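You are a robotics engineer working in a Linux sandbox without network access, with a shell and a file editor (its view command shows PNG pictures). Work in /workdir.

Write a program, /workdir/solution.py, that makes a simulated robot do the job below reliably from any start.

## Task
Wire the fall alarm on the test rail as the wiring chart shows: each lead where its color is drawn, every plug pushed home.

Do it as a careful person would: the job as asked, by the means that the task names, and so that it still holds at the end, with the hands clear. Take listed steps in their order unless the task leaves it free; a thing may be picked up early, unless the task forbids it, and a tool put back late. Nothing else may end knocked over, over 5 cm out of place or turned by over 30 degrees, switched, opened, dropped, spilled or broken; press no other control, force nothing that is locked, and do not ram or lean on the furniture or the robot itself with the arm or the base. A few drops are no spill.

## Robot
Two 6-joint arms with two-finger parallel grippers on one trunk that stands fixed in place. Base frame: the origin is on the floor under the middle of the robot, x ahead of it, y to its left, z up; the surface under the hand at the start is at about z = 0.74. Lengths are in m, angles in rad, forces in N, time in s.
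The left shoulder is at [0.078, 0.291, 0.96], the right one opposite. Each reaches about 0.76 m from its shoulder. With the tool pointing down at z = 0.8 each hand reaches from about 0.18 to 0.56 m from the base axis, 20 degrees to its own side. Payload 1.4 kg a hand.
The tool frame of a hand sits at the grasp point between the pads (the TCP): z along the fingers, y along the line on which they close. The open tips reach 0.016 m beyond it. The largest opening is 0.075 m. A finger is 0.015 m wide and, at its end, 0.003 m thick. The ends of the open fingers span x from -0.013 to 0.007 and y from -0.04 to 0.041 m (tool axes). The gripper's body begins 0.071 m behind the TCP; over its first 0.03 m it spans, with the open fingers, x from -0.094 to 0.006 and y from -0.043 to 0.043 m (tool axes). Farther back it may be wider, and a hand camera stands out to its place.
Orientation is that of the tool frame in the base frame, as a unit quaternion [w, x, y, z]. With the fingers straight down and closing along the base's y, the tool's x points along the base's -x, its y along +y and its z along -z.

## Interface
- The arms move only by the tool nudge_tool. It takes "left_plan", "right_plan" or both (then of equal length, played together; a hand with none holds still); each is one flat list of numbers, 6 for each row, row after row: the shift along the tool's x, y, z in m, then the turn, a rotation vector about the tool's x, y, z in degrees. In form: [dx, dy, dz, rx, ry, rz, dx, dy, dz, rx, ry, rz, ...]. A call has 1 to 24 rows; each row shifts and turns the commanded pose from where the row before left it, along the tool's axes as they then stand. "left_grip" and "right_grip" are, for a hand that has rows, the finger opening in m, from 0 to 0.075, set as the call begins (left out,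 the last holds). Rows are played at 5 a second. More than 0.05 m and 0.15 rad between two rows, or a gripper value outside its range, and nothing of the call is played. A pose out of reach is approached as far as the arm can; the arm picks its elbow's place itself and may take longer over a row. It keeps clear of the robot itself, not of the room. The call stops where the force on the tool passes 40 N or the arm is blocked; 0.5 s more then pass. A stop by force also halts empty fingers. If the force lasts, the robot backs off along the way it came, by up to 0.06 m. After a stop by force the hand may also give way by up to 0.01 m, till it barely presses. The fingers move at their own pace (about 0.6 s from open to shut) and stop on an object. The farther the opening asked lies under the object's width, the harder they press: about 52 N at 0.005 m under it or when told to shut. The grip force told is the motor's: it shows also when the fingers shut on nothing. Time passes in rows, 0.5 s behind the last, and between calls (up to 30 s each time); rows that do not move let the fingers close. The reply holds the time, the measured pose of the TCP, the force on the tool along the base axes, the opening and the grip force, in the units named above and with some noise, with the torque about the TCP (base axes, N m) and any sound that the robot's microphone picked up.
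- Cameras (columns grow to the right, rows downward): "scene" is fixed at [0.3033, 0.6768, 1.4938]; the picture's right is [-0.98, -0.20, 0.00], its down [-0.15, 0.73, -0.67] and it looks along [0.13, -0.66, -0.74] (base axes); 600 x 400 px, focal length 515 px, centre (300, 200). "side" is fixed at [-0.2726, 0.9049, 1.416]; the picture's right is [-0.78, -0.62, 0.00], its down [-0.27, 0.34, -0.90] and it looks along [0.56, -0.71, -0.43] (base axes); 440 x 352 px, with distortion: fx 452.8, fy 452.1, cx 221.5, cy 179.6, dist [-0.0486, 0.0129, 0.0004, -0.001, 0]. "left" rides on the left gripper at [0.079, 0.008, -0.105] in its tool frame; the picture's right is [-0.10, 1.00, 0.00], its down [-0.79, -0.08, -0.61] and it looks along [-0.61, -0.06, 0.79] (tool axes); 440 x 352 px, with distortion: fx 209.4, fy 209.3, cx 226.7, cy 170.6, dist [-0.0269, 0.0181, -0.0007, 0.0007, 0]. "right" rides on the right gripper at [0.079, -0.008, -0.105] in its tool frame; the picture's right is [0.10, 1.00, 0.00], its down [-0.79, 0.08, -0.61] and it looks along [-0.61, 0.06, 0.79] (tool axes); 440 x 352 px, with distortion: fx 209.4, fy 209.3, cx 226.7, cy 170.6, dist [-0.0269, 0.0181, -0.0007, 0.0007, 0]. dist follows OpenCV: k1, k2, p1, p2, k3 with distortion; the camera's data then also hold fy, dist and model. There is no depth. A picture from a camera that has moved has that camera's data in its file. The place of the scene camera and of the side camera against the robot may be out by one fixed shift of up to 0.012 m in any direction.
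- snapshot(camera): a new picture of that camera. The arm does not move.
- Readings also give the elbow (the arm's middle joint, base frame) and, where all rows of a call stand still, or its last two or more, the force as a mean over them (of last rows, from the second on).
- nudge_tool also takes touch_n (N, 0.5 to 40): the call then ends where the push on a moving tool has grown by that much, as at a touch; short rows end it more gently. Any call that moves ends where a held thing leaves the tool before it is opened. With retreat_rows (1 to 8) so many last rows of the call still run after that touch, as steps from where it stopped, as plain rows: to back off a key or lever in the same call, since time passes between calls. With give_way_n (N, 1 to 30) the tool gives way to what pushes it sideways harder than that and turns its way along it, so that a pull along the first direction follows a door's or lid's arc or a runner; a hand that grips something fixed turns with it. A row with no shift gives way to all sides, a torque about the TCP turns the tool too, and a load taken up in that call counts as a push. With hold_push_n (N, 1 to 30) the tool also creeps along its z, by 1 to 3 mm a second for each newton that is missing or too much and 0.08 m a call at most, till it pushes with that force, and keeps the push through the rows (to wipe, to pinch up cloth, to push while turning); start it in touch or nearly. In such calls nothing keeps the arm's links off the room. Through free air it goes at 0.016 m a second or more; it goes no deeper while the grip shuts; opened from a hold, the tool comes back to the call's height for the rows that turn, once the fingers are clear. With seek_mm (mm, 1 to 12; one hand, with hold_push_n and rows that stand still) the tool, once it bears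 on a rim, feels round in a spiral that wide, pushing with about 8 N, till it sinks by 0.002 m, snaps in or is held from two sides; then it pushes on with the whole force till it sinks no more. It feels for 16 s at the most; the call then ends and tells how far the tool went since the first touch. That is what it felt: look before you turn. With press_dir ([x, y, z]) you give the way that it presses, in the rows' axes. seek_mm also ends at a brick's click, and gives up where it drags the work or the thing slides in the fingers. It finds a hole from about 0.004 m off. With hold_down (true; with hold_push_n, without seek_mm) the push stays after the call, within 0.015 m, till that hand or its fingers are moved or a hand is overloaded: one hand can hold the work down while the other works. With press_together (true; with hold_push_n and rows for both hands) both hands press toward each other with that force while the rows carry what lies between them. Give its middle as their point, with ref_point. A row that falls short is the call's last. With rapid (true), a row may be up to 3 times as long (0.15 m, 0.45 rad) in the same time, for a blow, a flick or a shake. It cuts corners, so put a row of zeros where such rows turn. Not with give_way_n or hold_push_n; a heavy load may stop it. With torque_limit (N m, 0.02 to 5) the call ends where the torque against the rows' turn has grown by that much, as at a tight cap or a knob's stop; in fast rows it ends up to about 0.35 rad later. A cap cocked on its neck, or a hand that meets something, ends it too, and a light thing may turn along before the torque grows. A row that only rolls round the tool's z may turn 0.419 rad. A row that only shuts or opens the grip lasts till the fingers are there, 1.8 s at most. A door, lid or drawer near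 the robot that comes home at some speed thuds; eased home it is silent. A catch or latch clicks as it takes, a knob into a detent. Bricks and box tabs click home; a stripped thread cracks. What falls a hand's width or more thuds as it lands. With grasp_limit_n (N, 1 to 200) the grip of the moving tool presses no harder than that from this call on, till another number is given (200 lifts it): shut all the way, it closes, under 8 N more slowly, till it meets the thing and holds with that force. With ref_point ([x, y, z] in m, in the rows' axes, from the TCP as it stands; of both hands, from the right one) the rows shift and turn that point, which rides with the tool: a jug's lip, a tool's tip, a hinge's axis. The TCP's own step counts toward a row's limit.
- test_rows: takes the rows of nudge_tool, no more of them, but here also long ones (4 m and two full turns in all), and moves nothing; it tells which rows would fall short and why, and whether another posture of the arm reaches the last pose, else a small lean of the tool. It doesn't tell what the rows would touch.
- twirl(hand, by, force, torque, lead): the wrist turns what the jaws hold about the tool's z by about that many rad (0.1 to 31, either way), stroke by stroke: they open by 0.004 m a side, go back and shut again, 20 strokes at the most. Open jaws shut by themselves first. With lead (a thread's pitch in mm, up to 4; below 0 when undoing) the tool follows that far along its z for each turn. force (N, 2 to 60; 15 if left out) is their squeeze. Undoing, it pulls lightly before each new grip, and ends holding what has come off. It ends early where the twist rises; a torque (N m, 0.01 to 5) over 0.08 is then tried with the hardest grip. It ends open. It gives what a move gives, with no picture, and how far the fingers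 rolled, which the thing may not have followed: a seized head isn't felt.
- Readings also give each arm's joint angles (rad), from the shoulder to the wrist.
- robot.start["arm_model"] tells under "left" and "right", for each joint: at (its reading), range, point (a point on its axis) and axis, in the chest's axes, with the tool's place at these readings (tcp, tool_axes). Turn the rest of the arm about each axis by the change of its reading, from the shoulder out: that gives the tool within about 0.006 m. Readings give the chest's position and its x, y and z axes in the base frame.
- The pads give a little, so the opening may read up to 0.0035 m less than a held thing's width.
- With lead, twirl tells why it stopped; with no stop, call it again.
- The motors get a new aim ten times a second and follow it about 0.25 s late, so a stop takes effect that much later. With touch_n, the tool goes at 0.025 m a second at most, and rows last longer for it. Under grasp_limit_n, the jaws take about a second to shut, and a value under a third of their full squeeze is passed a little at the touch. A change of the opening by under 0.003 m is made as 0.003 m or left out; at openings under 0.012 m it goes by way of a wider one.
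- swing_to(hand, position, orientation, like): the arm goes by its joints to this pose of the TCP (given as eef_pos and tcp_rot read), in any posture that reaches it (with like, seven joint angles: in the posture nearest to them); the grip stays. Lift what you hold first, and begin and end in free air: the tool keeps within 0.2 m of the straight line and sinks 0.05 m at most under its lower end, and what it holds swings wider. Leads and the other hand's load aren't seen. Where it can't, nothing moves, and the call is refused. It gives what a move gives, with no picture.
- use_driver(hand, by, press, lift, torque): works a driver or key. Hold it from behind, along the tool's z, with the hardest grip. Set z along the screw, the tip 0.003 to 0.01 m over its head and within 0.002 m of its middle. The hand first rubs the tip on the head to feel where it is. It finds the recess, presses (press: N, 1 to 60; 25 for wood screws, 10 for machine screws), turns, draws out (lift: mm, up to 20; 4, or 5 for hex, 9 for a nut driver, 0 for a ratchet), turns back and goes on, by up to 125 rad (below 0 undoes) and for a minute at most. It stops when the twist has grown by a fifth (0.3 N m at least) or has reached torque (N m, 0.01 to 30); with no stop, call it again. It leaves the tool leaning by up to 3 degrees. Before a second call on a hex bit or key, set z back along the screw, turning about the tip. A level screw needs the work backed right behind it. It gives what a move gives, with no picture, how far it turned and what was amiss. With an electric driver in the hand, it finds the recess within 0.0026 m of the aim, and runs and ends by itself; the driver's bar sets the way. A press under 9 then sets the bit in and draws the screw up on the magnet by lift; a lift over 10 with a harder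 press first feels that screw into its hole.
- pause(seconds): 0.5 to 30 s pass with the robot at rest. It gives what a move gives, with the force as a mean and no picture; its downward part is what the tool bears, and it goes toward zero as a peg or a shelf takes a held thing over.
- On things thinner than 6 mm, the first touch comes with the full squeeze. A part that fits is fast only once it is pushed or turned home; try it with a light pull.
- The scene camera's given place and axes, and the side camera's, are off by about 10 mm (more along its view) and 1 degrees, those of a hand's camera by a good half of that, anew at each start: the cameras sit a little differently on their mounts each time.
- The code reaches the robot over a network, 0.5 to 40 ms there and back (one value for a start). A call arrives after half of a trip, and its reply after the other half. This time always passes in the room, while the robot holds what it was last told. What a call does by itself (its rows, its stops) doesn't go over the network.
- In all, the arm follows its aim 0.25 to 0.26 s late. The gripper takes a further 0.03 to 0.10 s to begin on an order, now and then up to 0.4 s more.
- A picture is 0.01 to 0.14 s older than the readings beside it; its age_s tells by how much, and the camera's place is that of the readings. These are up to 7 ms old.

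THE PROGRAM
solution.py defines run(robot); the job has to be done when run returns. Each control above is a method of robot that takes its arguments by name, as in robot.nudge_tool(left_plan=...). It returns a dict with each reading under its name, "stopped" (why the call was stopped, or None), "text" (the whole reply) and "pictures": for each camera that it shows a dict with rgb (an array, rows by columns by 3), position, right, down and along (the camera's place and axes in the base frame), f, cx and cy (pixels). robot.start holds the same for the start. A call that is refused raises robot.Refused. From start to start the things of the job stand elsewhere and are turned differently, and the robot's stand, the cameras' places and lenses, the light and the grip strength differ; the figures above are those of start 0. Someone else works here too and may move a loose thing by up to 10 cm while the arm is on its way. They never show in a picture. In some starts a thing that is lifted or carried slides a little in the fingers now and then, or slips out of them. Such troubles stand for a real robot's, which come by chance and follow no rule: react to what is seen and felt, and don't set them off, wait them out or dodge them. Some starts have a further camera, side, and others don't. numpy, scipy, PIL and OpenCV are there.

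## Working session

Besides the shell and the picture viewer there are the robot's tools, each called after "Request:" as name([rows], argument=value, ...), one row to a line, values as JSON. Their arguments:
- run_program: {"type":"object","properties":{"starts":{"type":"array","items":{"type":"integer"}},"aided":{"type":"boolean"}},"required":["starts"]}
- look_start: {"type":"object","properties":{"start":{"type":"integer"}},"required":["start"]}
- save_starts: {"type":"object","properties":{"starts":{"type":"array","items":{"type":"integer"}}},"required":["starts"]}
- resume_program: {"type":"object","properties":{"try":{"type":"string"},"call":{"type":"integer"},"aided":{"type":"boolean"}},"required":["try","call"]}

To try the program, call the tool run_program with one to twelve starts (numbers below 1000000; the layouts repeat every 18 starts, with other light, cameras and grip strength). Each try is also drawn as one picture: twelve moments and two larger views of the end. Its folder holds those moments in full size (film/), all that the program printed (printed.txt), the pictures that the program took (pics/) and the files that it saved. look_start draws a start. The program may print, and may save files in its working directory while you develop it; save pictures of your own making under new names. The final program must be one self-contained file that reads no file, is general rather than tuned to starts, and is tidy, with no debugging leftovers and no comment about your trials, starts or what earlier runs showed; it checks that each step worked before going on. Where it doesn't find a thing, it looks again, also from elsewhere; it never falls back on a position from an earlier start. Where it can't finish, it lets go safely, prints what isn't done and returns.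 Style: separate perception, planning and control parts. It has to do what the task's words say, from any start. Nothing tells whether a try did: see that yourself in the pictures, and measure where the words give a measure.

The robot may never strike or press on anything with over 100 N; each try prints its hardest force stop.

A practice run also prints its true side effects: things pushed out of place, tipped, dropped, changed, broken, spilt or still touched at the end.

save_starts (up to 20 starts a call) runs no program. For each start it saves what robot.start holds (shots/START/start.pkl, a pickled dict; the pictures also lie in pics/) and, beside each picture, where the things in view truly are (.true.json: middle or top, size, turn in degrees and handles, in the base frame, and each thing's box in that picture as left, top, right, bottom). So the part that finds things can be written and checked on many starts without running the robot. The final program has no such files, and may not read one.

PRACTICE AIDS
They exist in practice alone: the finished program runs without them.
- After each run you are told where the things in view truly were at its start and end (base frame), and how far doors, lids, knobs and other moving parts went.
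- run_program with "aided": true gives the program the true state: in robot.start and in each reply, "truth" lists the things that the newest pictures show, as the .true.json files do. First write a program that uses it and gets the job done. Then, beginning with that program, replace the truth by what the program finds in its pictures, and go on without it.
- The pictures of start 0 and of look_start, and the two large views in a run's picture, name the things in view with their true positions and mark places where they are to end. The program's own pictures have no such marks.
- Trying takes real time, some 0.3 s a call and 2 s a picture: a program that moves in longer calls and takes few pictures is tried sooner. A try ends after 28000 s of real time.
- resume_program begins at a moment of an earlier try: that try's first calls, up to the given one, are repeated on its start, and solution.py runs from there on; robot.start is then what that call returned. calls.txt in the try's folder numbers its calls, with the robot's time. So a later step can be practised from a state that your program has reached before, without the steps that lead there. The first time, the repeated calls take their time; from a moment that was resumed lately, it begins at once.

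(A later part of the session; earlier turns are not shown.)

```bash
cd /workdir; cat src/p2_perception.py
```

```text
# ======================================================================================
# Perception
# ======================================================================================

class View:
    """One picture of a hand camera. Its pose is the best estimate of where that camera truly was."""

    def __init__(self, hand, picture, joints, opening):
        self.hand, self.joints, self.opening = hand, joints, opening
        self.rgb = np.asarray(picture["rgb"], np.float32)
        self.grey = np.ascontiguousarray(self.rgb[..., 1])
        self.read_pose = pose(squared_up([picture[k] for k in ("right", "down", "along")]), picture["position"])
        self.focal = np.array([picture["f"], picture.get("fy", picture["f"])], float)
        self.centre = np.array([picture["cx"], picture["cy"]], float) - 0.5
        self.bend = np.array(picture.get("dist", np.zeros(5)), float)
        self.size = np.array(self.grey.shape[::-1])
        self.pose = self.read_pose
        self.tool = None
        self.marks = {}
        self.covers = {}

    def project(self, points, camera=None):
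        """Pixels of points; those beside or behind the camera land far outside the picture."""
        camera = self.pose if camera is None else camera
        local = (np.asarray(points) - camera[:3, 3]) @ camera[:3, :3]
        x, y = np.moveaxis(local[..., :2] / np.maximum(local[..., 2:], 1e-3), -1, 0)
        square = np.minimum(x * x + y * y, 2.5)
        k1, k2, p1, p2, k3 = self.bend
        gain = 1 + square * (k1 + square * (k2 + square * k3))
        skew = 2 * np.clip(x * y, -2, 2)
        bent = np.stack([x * gain + p1 * skew + p2 * (square + 2 * np.minimum(x * x, 2.5)),
                         y * gain + p2 * skew + p1 * (square + 2 * np.minimum(y * y, 2.5))], -1)
        return bent * self.focal + self.centre

    def inside(self, pixels, border=1):
        return ((pixels >= border) & (pixels <= self.size - 1 - border)).all(-1)

    def sample(self, image, points, camera=None):
        """The image's values at a 2-d grid of points, and which of these are in the picture."""
        pixels = self.project(points, camera).astype(np.float32)
        return cv2.remap(image, pixels[..., 0], pixels[..., 1], cv2.INTER_LINEAR), self.inside(pixels)

    def shadow(self, parts, frame, grow=0):
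        """Mask of the pixels that convex solids, given in a frame, cover."""
        mask = np.zeros(self.grey.shape, np.uint8)
        for part in parts:
            outline = cv2.convexHull(np.round(self.project(place(frame, part)) * 8).astype(np.int32))
            cv2.fillConvexPoly(mask, outline, 1, shift=3)
        return (cv2.dilate(mask, disc(grow)) if grow else mask) > 0

    def gripper_mask(self, grow=2):
        return (self.shadow(finger_parts(self.opening), self.tool, grow)
                | self.shadow(palm_parts(self.opening), self.tool, 5))

    def coverage(self, parts, frame, pixels, blur, camera=None):
        """How much of each pixel convex solids cover, with soft edges."""
        outside = np.min([outline_distance(self.project(place(frame, part), camera), pixels)
                          for part in parts], axis=0)
        return 0.5 - 0.5 * np.tanh(outside / blur)

    def balanced(self):
        """The picture with the table's grey as 1 in all three colours."""
        if "balanced" not in self.covers:
            pixels = self.rgb[::3, ::3].reshape(-1, 3)
            light = pixels.mean(1)
            plain = pixels[(np.ptp(pixels, axis=1) < 0.3 * light) & (light > 0.6 * np.percentile(light, 90))]
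            top = self.rgb[:self.size[1] // 2:3, ::3].reshape(-1, 3)
            tint = np.median(top / np.maximum(top.mean(1, keepdims=True), 1), axis=0)
            self.covers["balanced"] = self.rgb / (tint * np.median(plain.mean(1))).astype(np.float32)
        return self.covers["balanced"]

    def cover(self, colour):
        """How much of each pixel a lead of this colour covers (0 to 1)."""
        if colour not in self.covers:
            self.covers[colour] = dark_cover(self.balanced()) if colour == "black" \
                else colour_cover(self.balanced(), HUES[colour])
        return self.covers[colour]


def disc(radius):
    return cv2.getStructuringElement(cv2.MORPH_ELLIPSE, (2 * radius + 1,) * 2)


def outline_distance(points, pixels):
    """Signed distance of pixels from the convex outline of points; below zero inside."""
    outline = points[cv2.convexHull(points.astype(np.float32), returnPoints=False)[:, 0]]
    edges = np.roll(outline, -1, 0) - outline
    normals = edges[:, ::-1] * [1, -1] / np.maximum(np.hypot(*edges.T), 1e-9)[:, None]
    return (pixels @ normals.T - (outline * normals).sum(1)).max(1)


def colour_cover(image, hue):
    hue = np.array(hue, np.float32) - np.mean(hue, dtype=np.float32)
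    hue /= np.linalg.norm(hue)
    light = image.mean(2)
    chroma = image - light[..., None]
    strength = chroma @ hue
    match = strength / np.maximum(np.linalg.norm(chroma, axis=2), 1e-3)
    core = (match > 0.93) & (strength > 0.09) & (strength > 0.36 * light)
    full = cv2.dilate(strength * core, disc(2))
    cover = np.clip(strength / np.maximum(full, 1e-3), 0, 1) * (full > 0) * (match > 0.6)
    solid = cv2.morphologyEx((core | (cover > 0.5)).astype(np.uint8), cv2.MORPH_CLOSE, disc(1))
    return np.maximum(cover, cv2.erode(solid, disc(1))).astype(np.float32)


def dark_cover(image):
    light = image.max(2)
    core = (light < 0.45) & (np.ptp(image, axis=2) < 0.09)
    darkest = cv2.erode(np.where(core, light, 9).astype(np.float32), disc(2))
    ground = np.maximum(cv2.dilate(light, disc(3)), 0.6)
    cover = np.clip((ground - light) / np.maximum(ground - darkest, 0.1), 0, 1) * (darkest < 9)
    cover *= np.ptp(image, axis=2) < 0.14
    solid = cv2.morphologyEx((core | (cover > 0.5)).astype(np.uint8), cv2.MORPH_CLOSE, disc(1))
    return np.maximum(cover, cv2.erode(solid, disc(1))).astype(np.float32)


def pixels_of(mask):
    return np.argwhere(mask)[:, ::-1].astype(float)


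# ---- the rail ------------------------------------------------------------------------

def front_grid(ys, zs):
    y, z = np.meshgrid(ys, zs)
    return np.stack([np.zeros_like(y), y, z], -1)


def rail_pattern(ys, zs):
    """What the units' fronts look like: above zero on the marks, below zero between them."""
    _, y, z = np.moveaxis(front_grid(ys, zs), -1, 0)
    pattern, front = np.zeros(y.shape, np.float32), np.zeros(y.shape, bool)
    for middle, width, top in UNITS:
        front |= (abs(y - middle) < width / 2 - 0.005) & (z < top - 0.004)
    for index, (mark_y, mark_z, half_width, half_height) in enumerate(MARKS):
        weight = 3 if index < len(SOCKET_Y) else 1 if half_height < 0.006 else 0.5
        pattern[(abs(y - mark_y) < half_width) & (abs(z - mark_z) < half_height)] = weight
    return cv2.GaussianBlur((pattern - pattern[front].mean()) * front, (0, 0), 0.7)


def search_rail(view, camera, reach, depths, rolls, yaws):
    """The camera pose in the rail frame, near a guess, from which the fronts look most as they should."""
    cell = 0.002
    ys, zs = np.arange(0.41, -0.46, -cell), np.arange(0.085, -0.02, -cell)
    pattern = rail_pattern(ys, zs)
    across, up = (np.array(reach) / cell).astype(int)
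    grid = front_grid(ys[0] + cell * (across - np.arange(len(ys) + 2 * across)),
                      zs[0] + cell * (up - np.arange(len(zs) + 2 * up)))
    grey = cv2.GaussianBlur(view.grey, (0, 0), 0.6)
    pivot = shift(*place(camera, [0, 0, 0.13]))
    found = []
    for depth, roll, yaw in itertools.product(depths, rolls, yaws):
        guess = shift(depth, 0, 0) @ pivot @ spin(x=roll, z=yaw) @ inverse(pivot) @ camera
        image, seen = view.sample(grey, grid, guess)
        ground = cv2.morphologyEx(image, cv2.MORPH_CLOSE, np.ones((7, 7), np.uint8))
        dark = np.clip(1 - image / np.maximum(ground, 1), 0, 0.45) * (seen & (ground > 70))
        _, score, _, (column, row) = cv2.minMaxLoc(cv2.matchTemplate(dark, pattern, cv2.TM_CCORR))
        found.append((score, shift(0, (column - across) * cell, (row - up) * cell) @ guess))
    return max(found, key=lambda entry: entry[0])[1]


def measure_mark(view, camera, index, hidden):
    """Pixel of the middle of a mark near where it is expected, or None where it is not in plain sight."""
    y, z, half_width, half_height = MARKS[index]
    cell, socket = 0.0005, index < len(SOCKET_Y)
    margin = (0.004, 0.004) if socket else (0.0035, 0.0018 if half_height < 0.006 else 0.0025)
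    ys, zs = (np.arange(-n, n + 1) * cell for n in np.round(np.add((half_width, half_height), margin) / cell))
    middle = np.array([y, z])
    for _ in range(5):
        grid = front_grid(middle[0] + ys, middle[1] + zs)
        image, seen = view.sample(view.grey, grid, camera)
        rim = np.r_[image[0], image[-1], image[:, 0], image[:, -1]]
        ground = max(np.percentile(rim, 70), 1)
        dark = np.clip(0.9 - image / ground, 0, None)
        if not seen.all() or dark.sum() < 5:
            return None
        middle = middle + np.array([dark.sum(0) @ ys, dark.sum(1) @ zs]) / dark.sum()
    ink = dark.sum() * cell ** 2 / (4 * half_width * half_height)
    plain = np.percentile(rim, 2) > 0.75 * ground and not view.sample(hidden, grid, camera)[0].any()
    if plain and (0.2 if socket else 0.08) < ink < 0.7 and np.abs(middle - (y, z)).max() < 0.005:
        return view.project([0, *middle], camera)
    return None


def measure_marks(view, camera, hidden):
    hidden = hidden.astype(np.uint8)
    points = np.c_[np.zeros(len(MARKS)), MARKS[:, :2]]
    sight = points - camera[:3, 3]
    ranges = np.linalg.norm(sight, axis=1)
    clear = view.inside(view.project(points, camera), 3) & (sight[:, 0] > 0.4 * ranges) & (ranges < 0.6)
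    pixels = {index: measure_mark(view, camera, index, hidden) for index in np.flatnonzero(clear)}
    return {index: pixel for index, pixel in pixels.items() if pixel is not None}


def mark_errors(view, camera, marks):
    """How far the measured marks lie from where that camera would see them, in standard deviations."""
    indices = np.array(list(marks))
    socket = indices < len(SOCKET_Y)
    points = np.c_[np.where(socket, 0, PRINT_DEPTH), MARKS[indices, :2]]
    spread = np.where(socket[:, None], [0.12, 0.12], [0.6, 0.18])
    return ((view.project(points, camera) - np.array(list(marks.values()))) / spread).ravel()


class Calibration:
    """Where the rail stands and how the true hands differ from their readings.

    The state holds the rail's place and heading and, for each arm, the joints' offsets, their sag under
    the arm's weight, the camera's turn on its mount, the shift of the arm's foot, and a small rest that
    fades as the arm moves.
    """

    OFFSETS, SAG, MOUNT, FOOT, REST = slice(4, 10), slice(10, 16), slice(16, 19), slice(19, 22), slice(22, 28)
    ARM_MEAN = np.r_[np.radians([0, -0.5, 0.4, 0, 0, 0, 0, 0.07, -0.06, 0.55, 0.6, 0.6, 0, -0.3, 0]), np.zeros(9)]
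    REST_SPREAD = np.r_[[0.0007] * 3, np.radians([0.25] * 3)]
    ARM_SPREAD = np.r_[np.radians([0.5, 0.35, 0.5, 2.6, 1.6, 2.3, 0.01, 0.02, 0.02, 0.1, 0.15, 0.15, 0.3, 0.4, 0.3]),
                       0.003, 0.0025, 0.0025, REST_SPREAD]
    WRIST_LEVER = 0.244     # the readings put the fingertips nearly right, however far the wrist's pitch is off

    def __init__(self, start, chains):
        self.chains = chains
        self.state = np.r_[0.5, 0, TABLE_Z + SOCKET_HEIGHT, 0, self.ARM_MEAN, self.ARM_MEAN]
        root = np.diag(np.r_[0.1, 0.1, 0.0005, 0.07, self.ARM_SPREAD, self.ARM_SPREAD])
        self.read_mount, self.mount, self.last_joints = {}, {}, {}
        for hand in HANDS:
            share = self.share(hand)
            root[share[self.FOOT][0]] += self.WRIST_LEVER * root[share[self.OFFSETS][3]]
            view = View(hand, start["pictures"][hand], chains[hand].zero, WIDE_OPEN)
            tool = pose(quaternion_turn(start[f"{hand}_tcp_rot"]), start[f"{hand}_eef_pos"])
            self.mount[hand] = self.read_mount[hand] = inverse(tool) @ view.read_pose
            self.last_joints[hand] = chains[hand].zero
        self.covariance = root @ root.T

    def share(self, hand):
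        """Indices of the state that bear on this hand: the rail's, then the arm's."""
        count = len(self.ARM_SPREAD)
        return np.r_[0:4, 4 + count * HANDS.index(hand) + np.arange(count)]

    def rail(self, values=None):
        values = self.state if values is None else values
        return pose(turn([0, 0, values[3]]), values[:3])

    def joint_errors(self, hand, joints, values):
        return values[self.OFFSETS] + values[self.SAG] * self.chains[hand].weight_torques(joints)

    def tool(self, hand, joints, values=None):
        """True pose of the tool at these joint readings."""
        values = self.state[self.share(hand)] if values is None else values
        reached = self.chains[hand].forward(joints + self.joint_errors(hand, joints, values))
        return shift(*values[self.FOOT]) @ reached @ step(values[self.REST])

    def camera_in_tool(self, hand, values=None):
        values = self.state[self.share(hand)] if values is None else values
        return shift(*FINGER_TIP) @ pose(turn(values[self.MOUNT])) @ shift(*-FINGER_TIP) @ self.mount[hand]

    def joints_for(self, hand, tool, near, margin=0.0):
        """Joint readings at which the tool truly has this pose, and whether the arm reaches it."""
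        values, chain = self.state[self.share(hand)], self.chains[hand]
        goal = shift(*-values[self.FOOT]) @ tool @ inverse(step(values[self.REST]))
        joints, reached = chain.solve(goal, near + self.joint_errors(hand, near, values))
        joints = joints - self.joint_errors(hand, joints - values[self.OFFSETS], values)
        inside = np.clip(joints, chain.low + margin, chain.high - margin)
        return inside, reached and np.array_equal(inside, joints)

    def find_mount(self, views):
        """Set where the camera sits on its hand from the outline of the open fingers in some pictures."""
        view, hand = views[0], views[0].hand
        grey = np.sort([v.grey for v in views], axis=0)[-2]
        darkest, lightest = cv2.erode(grey, disc(3)), cv2.dilate(grey, disc(3))
        level = 1.7 * np.median(grey[-40:, view.size[0] // 3:-view.size[0] // 3])
        cover = np.where(lightest - darkest > 45, (lightest - grey) / np.maximum(lightest - darkest, 1), grey < level)
        view.tool = np.eye(4)
        view.pose = self.read_mount[hand]
        parts, x = finger_parts(view.opening), np.zeros(3)
        tips = view.shadow([corners([-0.012, -0.06, -0.022], [0.012, 0.06, 0.028])], view.tool, 8)
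        for blur, stride in ((6, 5), (2.5, 3), (0.9, 1)):
            pixels = pixels_of(tips)[::stride]
            seen = cv2.GaussianBlur(cover.astype(np.float32), (0, 0), max(0.8 * blur - 0.7, 0.01))[tips][::stride]
            x, _ = fit(lambda x: (view.coverage(parts, view.tool, pixels, blur, shift(*x) @ view.pose) - seen) / 0.2,
                       x, np.zeros(3), np.eye(3) * 0.006 ** 2)
        self.mount[hand] = shift(*x) @ self.read_mount[hand]

    def fade(self, hand, joints):
        kept = 0.8 * np.exp(-np.linalg.norm(joints - self.last_joints[hand]) / 0.4)
        rest = self.share(hand)[self.REST]
        self.state[rest] *= kept
        self.covariance[rest] *= kept
        self.covariance[:, rest] *= kept
        self.covariance[rest, rest] += (1 - kept ** 2) * self.REST_SPREAD ** 2
        self.last_joints[hand] = joints

    def settle(self, view):
        """Give the view the pose that follows from its joint readings."""
        view.tool = self.tool(view.hand, view.joints)
        view.pose = view.tool @ self.camera_in_tool(view.hand)

    def locate(self, view, blockers=(), search=None):
        """Give the view its true pose and learn from the marks in it. Blockers: (parts, frame) of what hides marks."""
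        hand, joints, share = view.hand, view.joints, self.share(view.hand)
        self.fade(hand, joints)
        mean, covariance = self.state[share], self.covariance[np.ix_(share, share)]

        def camera(values):
            return inverse(self.rail(values)) @ self.tool(hand, joints, values) @ self.camera_in_tool(hand, values)

        self.settle(view)
        hidden = view.gripper_mask(1)
        for parts, frame in blockers:
            hidden |= view.shadow(parts, frame, 1)
        guess, values, view.marks = camera(mean), mean, {}
        if search:
            guess = search_rail(view, guess, **search)
            values, _ = fit(lambda v: difference(guess, camera(v)) / 0.002, mean, mean, covariance, outlier=99)
        for _ in range(3):
            marks = measure_marks(view, guess, hidden)
            if len(marks) < 3:
                return False
            values, narrowed = fit(lambda v: mark_errors(view, camera(v), marks), values, mean, covariance, 4)
            before, guess = guess, camera(values)
            if np.abs(mark_errors(view, guess, marks) - mark_errors(view, before, marks)).max() < 4:
                break
        if np.percentile(np.abs(mark_errors(view, guess, marks)), 75) > 2.5 or (search and len(marks) < 8):
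            return False
        gain = self.covariance[:, share] @ np.linalg.inv(covariance)
        self.state = self.state + gain @ (values - mean)
        self.covariance = self.covariance - gain @ (covariance - narrowed) @ gain.T
        view.marks = marks
        self.settle(view)
        return True


# ---- the plugs -----------------------------------------------------------------------

@dataclass(eq=False)
class Plug:
    colour: str
    pose: np.ndarray
    misfit: float = 0.0     # share of the outline's area that the picture contradicts
    range: float = 0.0      # distance from the camera that saw it


def fit_plug(view, colour, guess, spread, hidden, blurs=(2.0, 0.9)):
    """Move a plug's outline onto the picture; spread tells how far each of its six freedoms may go."""
    parts, cover, free = plug_parts(), view.cover(colour), np.flatnonzero(spread)
    x = np.zeros(len(free))

    def frame(x):
        six = np.zeros(6)
        six[free] = x
        return guess @ step(six)

    for blur in blurs:
        near = view.shadow(parts, frame(x), int(2 * blur) + 1) & ~hidden
        if near.sum() < 20:
            return Plug(colour, guess, 9.0)
        pixels = pixels_of(near)
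        seen = cv2.GaussianBlur(cover, (0, 0), max(0.8 * blur - 0.7, 0.01))[near]
        x, _ = fit(lambda x: (view.coverage(parts, frame(x), pixels, blur) - seen) / 0.3,
                   x, np.zeros(len(free)), np.diag(np.asarray(spread)[free] ** 2), 5)
    drawn = view.coverage(parts, frame(x), pixels, blur)
    misfit = ((drawn - seen) ** 2).sum() / max(drawn.sum(), 1)
    return Plug(colour, frame(x), misfit, np.linalg.norm(frame(x)[:3, 3] - view.pose[:3, 3]))


LYING_Z = TABLE_Z + BODY_WIDTH / 2
TABLE_X, TABLE_Y = np.arange(0.17, 0.58, 0.001), np.arange(-0.56, 0.56, 0.001)


def table_grid(height):
    x, y = np.meshgrid(TABLE_X, TABLE_Y, indexing="ij")
    return np.stack([x, y, np.full_like(x, height)], -1)


def find_lying_plugs(view, colour, rail, hidden):
    """The plugs of this colour that the view shows on the table in front of the rail."""
    grid = table_grid(LYING_Z)[::2, ::2]
    cover, seen = view.sample(view.cover(colour) * ~hidden, grid)
    solid = (cover > 0.5) & seen & (place(inverse(rail), grid)[..., 0] < -0.002)
    depth = cv2.distanceTransform(solid.astype(np.uint8), cv2.DIST_L2, 5) * 0.002
    depth = cv2.GaussianBlur(depth, (0, 0), 1.5)
    plugs = []
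    for _ in range(5):
        cell = np.unravel_index(depth.argmax(), depth.shape)
        if depth[cell] < 0.004:
            break
        plug = fit_lying_plug(view, colour, grid[cell], hidden)
        depth[np.linalg.norm(grid - grid[cell], axis=-1) < 0.012] = 0
        if plug.misfit < 0.2 and stands_out(view, plug, hidden) and all(distance(p.pose, plug.pose) > 0.012 for p in plugs):
            plugs.append(plug)
            covered = view.shadow(plug_parts(), plug.pose, 1).astype(np.uint8)
            depth[view.sample(covered, grid)[0] > 0] = 0
    return plugs


def stands_out(view, plug, hidden):
    """Whether a plug has light table around it, unlike a chance patch of something large and dark."""
    inner, outer = (view.shadow(plug_parts(), plug.pose, grow) for grow in (2, 7))
    around = outer & ~inner & ~hidden
    return around.sum() > 20 and np.percentile(view.balanced()[around].max(1), 25) > 0.5


def fit_lying_plug(view, colour, position, hidden):
    """The best plug near a place on the table, whichever way it points."""
    flat = [0.01, 0.01, 0, 0, 0, 0.5]
    guesses = [shift(*position) @ spin(z=angle) for angle in range(0, 180, 20)]
    near = view.shadow([corners([-0.02, -0.02, -0.008], [0.02, 0.02, 0.008])], guesses[0]) & ~hidden
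    pixels, seen = pixels_of(near), view.cover(colour)[near]
    if len(pixels) < 20:
        return Plug(colour, guesses[0], 9.0)
    guesses.sort(key=lambda g: ((view.coverage(plug_parts()[:1], g, pixels, 1.5) - seen) ** 2).sum())
    best = min((fit_plug(view, colour, guess, flat, hidden) for guess in guesses[:2]), key=lambda p: p.misfit)
    other = fit_plug(view, colour, best.pose @ spin(z=180), flat, hidden, blurs=(0.9,))
    return max((best, other), key=lambda plug: tail_evidence(view, plug, hidden) - 5 * plug.misfit)


def tail_evidence(view, plug, hidden):
    """How much more of the lead's colour shows behind a plug than before it (-1 to 1)."""
    along = BODY_LENGTH / 2 + np.arange(0.004, 0.0161, 0.002)
    shares = []
    for side in (-1, 1):
        points = place(plug.pose, np.c_[side * along, 0 * along, 0 * along])[None]
        cover, seen = view.sample(view.cover(plug.colour), points)
        seen &= view.sample(hidden.astype(np.uint8), points)[0] == 0
        shares.append(np.where(seen, cover, 0.5).mean())
    return shares[0] - shares[1]


def outline_samples(view, frame):
    """Points along the outline of a plug's body (plug frame) and the outward direction of each in the picture."""
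    body = plug_parts()[0]
    pixels = view.project(place(frame, body))
    hull = cv2.convexHull(pixels.astype(np.float32), returnPoints=False)[:, 0]
    starts, edges = body[hull], np.roll(body[hull], -1, 0) - body[hull]
    runs = np.roll(pixels[hull], -1, 0) - pixels[hull]
    lengths = np.maximum(np.hypot(*runs.T), 1e-9)
    ends = np.cumsum(lengths)
    along = np.arange(0, ends[-1], 1.0)
    index = np.searchsorted(ends, along, "right")
    share = 1 - (ends[index] - along) / lengths[index]
    return starts[index] + edges[index] * share[:, None], (runs[:, ::-1] * [1, -1] / lengths[:, None])[index]


def find_edges(view, frame, hidden, reach):
    """Along a plug's outline: its points, their outward directions, the nearest edges, and how many points show."""
    points, normals = outline_samples(view, frame)
    offsets = np.arange(-reach - 1, reach + 1.01, 0.125)
    lines = (view.project(place(frame, points))[:, None] + normals[:, None] * offsets[:, None]).astype(np.float32)
    profiles = cv2.remap(view.balanced().min(2), lines[..., 0], lines[..., 1], cv2.INTER_CUBIC)
    covered = cv2.remap(hidden.astype(np.uint8), lines[..., 0], lines[..., 1], cv2.INTER_NEAREST) > 0
    covered |= ~view.inside(lines)
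    rises = (profiles[:, 16:] - profiles[:, :-16]) * ~(covered[:, 16:] | covered[:, :-16])
    best = (rises * np.exp(-0.3 * (offsets[8:-8] / reach) ** 2)).argmax(1)
    rows, middle = np.arange(len(points)), len(offsets) // 2
    shown = ~covered[:, middle - 8:middle + 9].any(1)
    found = shown & (rises[rows, best] > 0.1) & (best > 0) & (best < rises.shape[1] - 1)
    return points[found], normals[found], lines[rows, best + 8][found], shown.sum()


def fit_edges(views, plug, spread, reaches=(5, 2.5, 1.5)):
    """Move a near plug's outline onto the edges in the pictures; unlike colours, these show in shade and gloss."""
    free = np.flatnonzero(spread)
    masks, x = [view.gripper_mask(0) for view in views], np.zeros(len(free))

    def frame(x):
        six = np.zeros(6)
        six[free] = x
        return plug.pose @ step(six)

    for reach in reaches:
        outlines = [find_edges(view, frame(x), hidden, reach) for view, hidden in zip(views, masks)]
        if len(outlines[-1][0]) < 8:
            return Plug(plug.colour, plug.pose, 9.0)

        def errors(x):
            return np.concatenate([((view.project(place(frame(x), points)) - edges) * normals).sum(1)
                                   for view, (points, normals, edges, _) in zip(views, outlines)])

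        x, _ = fit(lambda x: errors(x) / 0.5, x, np.zeros(len(free)), np.diag(np.asarray(spread)[free] ** 2),
                   outlier=0.5 * reach)
    misfit = 1 - (np.abs(errors(x)) < 0.8).sum() / sum(outline[3] for outline in outlines)
    return Plug(plug.colour, frame(x), misfit, distance(frame(x), views[-1].pose))
```

```bash
cd /workdir; cat src/p3_chart.py src/p5_planning.py; cat dev/replay.py dev/lag.py
```

```text
# ---- the chart -----------------------------------------------------------------------

def read_chart(view, rail):
    """The colours that the chart draws at the ten sockets, from left to right, or None.

    Below the drawn units a level line crosses one stroke for each socket, at known spacings.
    """
    cell, colours = 0.001, list(PIN_LENGTH)
    grid = front_grid(np.arange(0.5, -0.5, -cell), np.arange(0.25, -0.05, -2 * cell)) + rail[:3, 3] + [0.24, 0, 0]
    image, seen = view.sample(view.rgb, grid)
    seen &= view.sample(view.gripper_mask(3).astype(np.uint8), grid)[0] == 0
    image = cv2.GaussianBlur(image, (0, 0), sigmaX=1.0, sigmaY=1.5)
    paper = cv2.morphologyEx(image, cv2.MORPH_CLOSE, np.ones((1, 17), np.uint8))
    ink = cv2.blur(1 - image / np.maximum(paper, 1), (5, 1))
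    strength = np.linalg.norm(ink, axis=2)
    inks = np.array([1 - np.minimum(np.divide(HUES.get(colour, (0, 0, 0)), 225), 1) for colour in colours])
    label = (ink @ (inks / np.linalg.norm(inks, axis=1, keepdims=True)).T).argmax(2)
    stroke = seen & (strength > 0.15) & (strength >= cv2.dilate(strength, np.ones((1, 15), np.uint8)))
    label = cv2.dilate(np.where(stroke, label + 1, 0).astype(np.uint8), np.ones((1, 9), np.uint8))
    weights = np.r_[0, 11 ** np.arange(len(colours))].astype(np.int32)
    tally, votes = weights[label], Counter()
    for span, swivel in itertools.product(range(280, 460, 3), np.arange(-4, 5)):
        columns = np.round(CHART_SPACING * (1 + 0.03 * swivel * (1 - CHART_SPACING)) * span).astype(int)
        rows = np.round(8 - 3.5 * swivel * (CHART_SPACING - 0.5)).astype(int)
        total = sum(tally[row:row - 17, column:column - span - 1] for row, column in zip(rows, columns))
        for top, first in np.argwhere(total == 2 * weights.sum()):
            votes[tuple(colours[index - 1] for index in label[top + rows, first + columns])] += 1
    if not votes:
        return None
    order, count = votes.most_common(1)[0]
    return order if count >= 20 and count > 0.8 * sum(votes.values()) else None


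# ---- what is known of the bench ------------------------------------------------------

class Bench:
    """Which plugs lie where on the table, and which sit in their sockets."""

    def __init__(self, calibration):
        self.calibration = calibration
        self.lying = []
        self.seated = {}        # socket: colour

    def socket(self, index):
        """Pose of a socket's mouth."""
        return self.calibration.rail() @ shift(0, SOCKET_Y[index], 0)

    def home(self, index):
        """Pose of a plug that is pushed home."""
        return self.socket(index) @ shift(-BODY_LENGTH / 2, 0, 0)

    def blockers(self):
        return [(plug_parts(), self.home(index)) for index in self.seated]

    def loose(self, colour):
        """How many plugs of this colour are not in a socket."""
        return 2 - list(self.seated.values()).count(colour)

    def hidden(self, view):
        mask = view.gripper_mask(2)
        for parts, frame in self.blockers():
            if place(inverse(view.pose), frame[:3, 3])[2] > 0.03:
                mask |= view.shadow(parts, frame, 3)
        return mask

    def note(self, view, colours=PIN_LENGTH):
        """Take in the plugs that a view shows on the table, and forget those that are gone."""
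        hidden = self.hidden(view)
        for colour in filter(self.loose, colours):
            found = [plug for plug in find_lying_plugs(view, colour, self.calibration.rail(), hidden)
                     if plug.range < 0.45]
            known = [plug for plug in self.lying if plug.colour == colour and not is_gone(view, plug, hidden)]
            kept = []
            for plug in sorted(found, key=doubt) + known:
                if all(distance(plug.pose, other.pose) > 0.015 for other in kept):
                    kept.append(plug)
            self.lying = [plug for plug in self.lying if plug.colour != colour] + kept[:self.loose(colour) + 1]

    def nearest(self, plug, reach):
        """The known plug that this one has most likely become, or None."""
        same = [other for other in self.lying if other.colour == plug.colour and distance(other.pose, plug.pose) < reach]
        return min(same, key=lambda other: distance(other.pose, plug.pose), default=None)

    def forget(self, plug):
        self.lying = [other for other in self.lying
                      if other.colour != plug.colour or distance(other.pose, plug.pose) > 0.015]


def doubt(plug):
    return plug.misfit + 0.3 * plug.range


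def is_gone(view, plug, hidden):
    """Whether the view shows the place of a plug, but not the plug."""
    local = place(inverse(view.pose), plug.pose[:3, 3])
    if local[2] < 0.05 or np.linalg.norm(local) > 0.45 or not view.inside(view.project(plug.pose[:3, 3]), 10):
        return False
    outline = view.shadow(plug_parts()[:1], plug.pose)
    return hidden[outline].mean() < 0.3 and view.cover(plug.colour)[outline & ~hidden].mean() < 0.3


# ---- a plug in the fingers -----------------------------------------------------------

def between_pads(plug):
    """A plug's pose in the tool frame once the pads have squared it up."""
    along, across = plug[:3, 0] * [1, 0, 1], [0, np.sign(plug[1, 1]), 0]
    along /= np.linalg.norm(along)
    return pose(np.c_[along, across, np.cross(along, across)], plug[:3, 3] * [1, 0, 1])


def measure_held(view, held):
    """The held plug in the tool frame, sought near where it was."""
    spread = [0.002, 0.0005, 0.002, 0.02, 0.04, 0.01]
    best = fit_edges([view], Plug(held.colour, view.tool @ between_pads(held.pose)), spread)
    return Plug(held.colour, inverse(view.tool) @ best.pose, best.misfit)


def tip_of(plug):
    return plug.pose @ shift(BODY_LENGTH / 2 + PIN_LENGTH[plug.colour], 0, 0)


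# ======================================================================================
# Planning
# ======================================================================================

PICK_OPENING = 0.027
WORK_TILT = 40          # the fingers point forward by this much, so that the palm passes over the units
HOVER = 0.045           # height above a grasp from which the hand looks and comes down
CARRY_Z = 0.818         # a plug carried this high passes over the seated ones
RUN_IN = 0.055          # length of the straight way to a socket's mouth
LEAD_REACH = 0.30       # how far from its seated mate a plug may be put down


def hand_pose(position, yaw=0.0, tilt=0.0, lean=0.0):
    """Tool pose with the fingers down, tilted toward the heading and leaning about it (degrees)."""
    return shift(*position) @ spin(z=yaw) @ spin(x=lean) @ spin(y=-tilt) @ spin(y=180)


def hand_points(opening):
    """Points on the outside of the fingers, the palm and the camera (tool frame)."""
    zs = np.linspace(FINGER[-1, 0], FINGER[0, 0], 10)
    near, far, thick = (np.interp(zs, FINGER[::-1, 0], FINGER[::-1, column]) for column in (1, 2, 3))
    fingers = [np.c_[x, side * (opening / 2 + y), zs] for side in (1, -1)
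               for x, y in ((near, thick), ((near + far) / 2, 0.6 * thick), (far, np.minimum(thick, 0.004)))]
    palm = [ring(z, 1.0, 16)[:, [1, 2, 0]] * [0.051, 0.045, 1] + [-0.044, 0, 0] for z in (-0.066, -0.09, -0.12, -0.16)]
    camera = corners([0.059, -0.026, -0.128], [0.099, 0.026, -0.088])
    return np.vstack(fingers + palm + [camera])


def plug_points(colour):
    half = np.array([BODY_LENGTH, BODY_WIDTH, BODY_WIDTH]) / 2
    return np.vstack([corners(-half, half), [half[0] + PIN_LENGTH[colour], 0, 0]])


def box_distance(points, low, high):
    """Least distance of points from a box; below zero where some are inside."""
    beyond = np.maximum(np.subtract(low, points), np.subtract(points, high))
    return (np.linalg.norm(np.maximum(beyond, 0), axis=-1) + np.minimum(beyond.max(-1), 0)).min()


@dataclass(frozen=True)
class Grip:
    """A way to take a lying plug by its sides."""
    hand: str
    tilt: float = WORK_TILT
    lean: float = 0.0
    flip: float = 0.0       # 180 where the fingers point at the plug's tail

    @property
    def fit_for_work(self):
        return self.tilt == WORK_TILT and not self.flip

    def tool(self, plug, opening, height=0.0):
        """Tool pose with the fingertips round the plug and just clear of the table, or that much farther back."""
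        frame = upright(plug) @ spin(z=self.flip) @ spin(x=self.lean)
        tool = hand_pose([0.001, 0, 0], tilt=self.tilt) @ shift(*-FINGER_TIP)
        half = np.array([FINGER[0, 1], opening / 2 + FINGER[0, 3], 0])
        lowest = place(frame @ tool, FINGER_TIP + corners(-half, half))[:, 2].min()
        gap = 0.0025 * max(1 - abs(self.lean) / 20, 0.2)
        return frame @ shift(0, 0, height + (plug[2, 3] - BODY_WIDTH / 2 + gap - lowest) / frame[2, 2]) @ tool


class Planner:
    """Chooses plugs, grips, resting places and routes."""

    UNIT_DEPTH = 0.07
    DOME = ([0.005, -0.305, 0], [0.055, -0.255, 0.09])
    STAND = ([-0.3, -0.45, 0.0], [0.17, 0.45, 0.92])

    def __init__(self, calibration, bench):
        self.calibration, self.bench = calibration, bench

    def clearance(self, points):
        """Least distance of points from the units, the seated plugs and the robot's stand."""
        boxes = [([0, middle - width / 2, -0.05], [self.UNIT_DEPTH, middle + width / 2, top])
                 for middle, width, top in UNITS] + [self.DOME]
        boxes += [([-BODY_LENGTH - TAIL_LENGTH, SOCKET_Y[index] - 0.008, -0.008], [0, SOCKET_Y[index] + 0.008, 0.008])
                  for index in self.bench.seated]
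        low, high = np.array(boxes).transpose(1, 0, 2)[:, :, None]
        return min(box_distance(place(inverse(self.calibration.rail()), points), low, high),
                   box_distance(points, *self.STAND))

    def reach(self, hand, tool, margin=0.06):
        """Joint angles for a tool pose well inside the arm's range, or None."""
        joints, reached = self.calibration.joints_for(hand, tool, self.calibration.chains[hand].zero, margin)
        return joints if reached and joints[2] > 0.85 else None

    # ---- which plug, which hand ----

    def next_job(self, wiring, setbacks):
        """The plug and socket to join next: plugs near the rail first, before seated ones hang over them."""
        to_rail = inverse(self.calibration.rail())

        def cost(job):
            plug, socket = job
            others = [place(to_rail, other.pose[:3, 3]) for other in self.bench.lying if other is not plug]
            covered = sum(np.clip(1.6 + x / 0.08, 0, 1) * np.clip(2 - abs(y - SOCKET_Y[socket]) / 0.035, 0, 1)
                          for x, y, _ in others)
            return (-10 * place(to_rail, plug.pose[:3, 3])[0] + 0.5 * covered + 2 * doubt(plug)
                    + 0.5 * distance(plug.pose, self.bench.socket(socket)) + 0.4 * setbacks[plug.colour])

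        return min(((plug, socket) for plug in self.bench.lying for socket, colour in enumerate(wiring)
                    if colour == plug.colour and socket not in self.bench.seated), key=cost, default=None)

    def plugging_hands(self, socket):
        """The hands that can push a plug into this socket, the nearer one first."""
        hands = HANDS if self.bench.socket(socket)[1, 3] > 0 else HANDS[::-1]
        tool = self.bench.home(socket) @ hand_pose([-0.009, 0, 0.011], tilt=WORK_TILT)
        return [hands[0]] + [hand for hand in hands[1:] if self.reach(hand, tool) is not None]

    def can_push(self, hand, held, socket):
        """Whether a hand can push the plug home as it now holds it."""
        tool = self.bench.home(socket) @ inverse(held.pose)
        return (held.pose[2, 0] > 0 and self.reach(hand, tool, 0.03) is not None
                and self.clearance(place(tool, hand_points(BODY_WIDTH))) > 0.001
                and place(tool, hand_points(BODY_WIDTH))[:, 2].min() > TABLE_Z + 0.005)

    def grip_room(self, grip, plug):
        """How much room the hand has as it takes the plug this way; far below zero where it is out of reach."""
        tools = [grip.tool(plug, PICK_OPENING, height) for height in (0, HOVER / 2, HOVER)]
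        room = self.clearance(np.vstack([place(tool, hand_points(PICK_OPENING)) for tool in tools]))
        if room > -0.01 and all(self.reach(grip.hand, tool) is not None for tool in tools[::2]):
            return room
        return -1.0

    def choose_grip(self, plug, hands, direct=True):
        """The best grip on a plug, if possible one in which one of these hands can push it in at once."""
        def cost(grip):
            ready = direct and grip.fit_for_work and grip.hand in hands
            return (abs(grip.lean) / 8) ** 2 / 2 + (0 if ready else 3 + grip.flip / 60 + abs(grip.tilt - 20) / 80)

        grips = [Grip(*choice) for choice in itertools.product(
            dict.fromkeys([*hands, *HANDS]), (WORK_TILT, 20, 0), (0, 6, -6, 12, -12, 17, -17, 22, -22, 28, -28), (0, 180))]
        best, least = None, np.inf
        for grip in sorted(grips, key=cost):
            if cost(grip) >= least:
                break
            room = self.grip_room(grip, plug.pose)
            total = cost(grip) + (max(0.006 - room, 0) / 0.0015) ** 2
            if room > -0.002 and total < least:
                best, least = grip, total
        return best

    def resting_place(self, plug, hand, held, taker):
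        """Where a hand can lay its plug so that the taker finds it easy to pick up for pushing in."""
        rail = self.calibration.rail()
        mates = [self.bench.home(index) for index, colour in self.bench.seated.items() if colour == plug.colour]
        mates = mates or [other.pose for other in self.bench.lying if other.colour == plug.colour]

        def cost(rest):
            crowd = sum(max(1 - distance(rest, other.pose) / 0.08, 0) for other in self.bench.lying)
            stretch = sum(max(distance(rest, mate) - LEAD_REACH, 0) for mate in mates)
            return (3 * distance(rest, plug.pose) + abs(wrap(heading(rest) - heading(plug.pose))) / 200
                    + abs(heading(rest)) / 150 + 6 * crowd + 40 * stretch)

        rests = [shift(*place(rail, [x, y, 0])[:2], LYING_Z) @ spin(z=angle) for x in (-0.085, -0.11, -0.14, -0.17)
                 for y in np.arange(-0.42, 0.4, 0.03) for angle in range(-180, 180, 15)]
        second_best = None
        for rest in sorted(rests, key=cost)[:600]:
            tool = rest @ inverse(held)
            if (self.clearance(place(tool, hand_points(PICK_OPENING))) > 0.012
                    and all(self.reach(hand, shift(0, 0, height) @ tool) is not None for height in (0, HOVER))):
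                if all(self.grip_room(Grip(taker), rest @ spin(z=swing)) > 0.006 for swing in (-25, 25)):
                    return rest
                if second_best is None:
                    second_best = rest
        return second_best

    # ---- routes ----

    def straight(self, hand, start, end):
        """Joint path on which the TCP runs straight between two postures."""
        first, last = (self.calibration.tool(hand, joints) for joints in (start, end))
        count = int(np.ceil(max(distance(first, last) / 0.04, np.abs(end - start).max() / 0.2, 1)))
        path = []
        for share in np.arange(1, count) / count:
            joints = start + (end - start) * share
            tool = self.calibration.tool(hand, joints)
            tool[:3, 3] = first[:3, 3] + (last[:3, 3] - first[:3, 3]) * share
            on_line, reached = self.calibration.joints_for(hand, tool, joints)
            path.append(on_line if reached else joints)
        return path + [end]

    def route(self, hand, start, goal, points):
        """Joint path to a tool pose that keeps these points of the hand clear of the rail and the table."""
        def solve(tool):
            return self.calibration.joints_for(hand, tool, self.calibration.chains[hand].zero)[0]

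        def room(postures):
            swept = np.vstack([place(self.calibration.tool(hand, joints), points) for joints in postures])
            return min(self.clearance(swept), swept[:, 2].min() - TABLE_Z - 0.035)

        ends, end = [self.calibration.tool(hand, start), goal], solve(goal)
        wanted = min(0.018, room([start, end]) - 0.002)
        best = None
        for back, rise in ((0, None), (0, 0.0), (0.03, 0.0), (0, 0.04), (0.05, 0.04), (0.02, 0.09), (0.02, 0.15)):
            top = max(tool[2, 3] for tool in ends) + (rise or 0)
            vias = [] if rise is None else [solve(shift(-back, 0, top - tool[2, 3]) @ tool) for tool in ends]
            stops = [start, *vias, end]
            path = [joints for pair in zip(stops, stops[1:]) for joints in self.straight(hand, *pair)]
            found = room([between for a, b in zip([start] + path, path) for between in ((a + b) / 2, b)])
            if best is None or found > best[0]:
                best = found, path
            if found >= wanted:
                break
        return best[1]
"""replay a logged run through its own solution.py; gives the fits made (kept in runs/X/fits.pkl)"""
import sys,pickle,types,numpy as np
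sys.path.insert(0,'/workdir/dev')
def replay(run):
    L=pickle.load(open(f'/workdir/runs/{run}/log.pkl','rb'))
    src=open(f'/workdir/runs/{run}/solution.py').read().split('# ---- dev only')[0]
    m=types.ModuleType('old'); sys.modules['old']=m; exec(src,m.__dict__)
    class R:
        start=L[0][2]; Refused=RuntimeError; i=0
        def __getattr__(s,name):
            def f(**kw):
                R.i+=1; assert L[R.i][0]==name,(R.i,name); return L[R.i][2]
            return f
    rec=[]
    def snap(v): return dict(hand=v.hand,i=v.index,joints=v.joints,opening=v.opening,pose=v.pose.copy(),tool=v.tool.copy(),marks=len(v.marks))
    pic=m.Arm.picture
    def picture(s): v=pic(s); v.index=R.i; return v
    m.Arm.picture=picture
    def hook(name,f):
        old=getattr(m.Job,name)
        def g(s,*a,**k): return f(old,s,*a,**k)
        setattr(m.Job,name,g)
    ctx={}
    def join(old,s,plug,socket,*a): ctx.update(join=R.i,socket=socket,colour=plug.colour,job=s); return old(s,plug,socket,*a)
    hook('join',join)
    def look(old,s,arm,held=None,*a,**k):
        v=old(s,arm,held,*a,**k)
        rec.append(dict(kind='look',view=snap(v),held=None if held is None else held.pose.copy(),rail=s.calibration.rail(),seated=dict(s.bench.seated),lying=[(p.colour,p.pose.copy()) for p in s.bench.lying],**{k:v for k,v in ctx.items() if k!='job'})); return v
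    hook('look',look)
    if hasattr(m,'fit_edges'):
        fe=m.fit_edges
        def fit_edges(views,plug,*a,**k):
            p=fe(views,plug,*a,**k); rec[-1].setdefault('fits',[]).append((plug.pose.copy(),p.pose.copy(),p.misfit,[snap(v) for v in views])); return p
        m.fit_edges=fit_edges
    try: m.run(R())
    except (IndexError,AssertionError) as e: print('replay ended',R.i,repr(e))
    pickle.dump(rec,open(f'/workdir/runs/{run}/fits.pkl','wb'))
def load(run):
    import sol
    L=pickle.load(open(f'/workdir/runs/{run}/log.pkl','rb')); rec=pickle.load(open(f'/workdir/runs/{run}/fits.pkl','rb'))
    def view(s):
        v=sol.View(s['hand'],L[s['i']][2]['pictures'][s['hand']],s['joints'],s['opening']); v.pose=s['pose']; v.tool=s['tool']; v.index=s['i']; return v
    return rec,view
def crop(v,frames,centre=None,size=(110,100),z=3,text='',colour=None):
    import sol,cv2
    c=v.project(frames[0][:3,3]) if centre is None else centre
    o=np.round(c-np.array(size)/2).astype(int); M=np.array([[z,0,-o[0]*z+(z-1)/2],[0,z,-o[1]*z+(z-1)/2]],float)
    im=cv2.warpAffine(np.clip(v.rgb,0,255).astype(np.uint8),M,(size[0]*z,size[1]*z),flags=cv2.INTER_CUBIC)
    for F,col in zip(frames,((255,0,255),(0,255,255),(255,255,255))):
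        for part in sol.plug_parts()[:1]+([sol.pin_part(colour)] if colour else []):
            px=v.project(sol.place(F,part))@M[:,:2].T+M[:,2]
            cv2.polylines(im,[cv2.convexHull(np.round(px*8).astype(np.int32))],True,col,1,cv2.LINE_AA,3)
    im=np.ascontiguousarray(im[::-1,::-1]); cv2.putText(im,text,(2,12),0,0.45,(255,255,255),1); return im
def sheet(ims,cols=4,out='/workdir/v/m.png'):
    import cv2
    ims=ims+[np.zeros_like(ims[0])]*(-len(ims)%cols)
    cv2.imwrite(out,np.vstack([np.hstack(ims[i:i+cols]) for i in range(0,len(ims),cols)])[...,::-1])
if __name__=='__main__':
    for r in sys.argv[1:]: replay(r)
"""reconstruct the true commanded joints of a logged run"""
import sys; sys.path.insert(0,'/workdir/dev')
from sol import *
import pickle
np.set_printoptions(suppress=True,linewidth=220,precision=2)
def series(run):
    L=pickle.load(open(f'/workdir/runs/{run}/log.pkl','rb')); st=L[0][2]; out={}
    for h in HANDS:
        ch=Chain(st,h); T=pose(quaternion_turn(st[h+'_tcp_rot']),st[h+'_eef_pos']); q=np.array(st[h+'_joint angles'])[Chain.JOINTS]; T=ch.forward(q); c=q.copy(); R=[]
        for i,(name,kw,r) in enumerate(L):
            if name!='nudge_tool': continue
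            q=np.array(r[h+'_joint angles'])[Chain.JOINTS]; rows=np.array(kw.get(h+'_plan',[])).reshape(-1,6); cs=[c]
            for row in rows:
                T=T@step(row*np.repeat([1,np.pi/180],3)); c=ch.solve(T,c)[0]; cs.append(c)
            if r['stopped'] and len(rows): T=ch.forward(q); c=q.copy()
            R.append(dict(i=i,t=r['clock'],q=q,c=c.copy(),cs=np.array(cs),n=len(rows),stop=bool(r['stopped']),f=np.array(r[h+'_wrist_force']),g=ch.weight_torques(q)))
        out[h]=R
    return out
if __name__=='__main__':
    o=series(sys.argv[1]); pickle.dump(o,open('/tmp/lag.pkl','wb'))
    a,b=int(sys.argv[3]),int(sys.argv[4]); R=o[sys.argv[2]]
    for p,r in zip(R,R[1:]):
        if a<=r['i']<=b: print(r['i'],'%.1f'%(r['t']-p['t']),r['n'],'dc',np.degrees(r['c']-p['c']),'dq',np.degrees(r['q']-p['q']),'lag',np.degrees(r['c']-r['q']))
```

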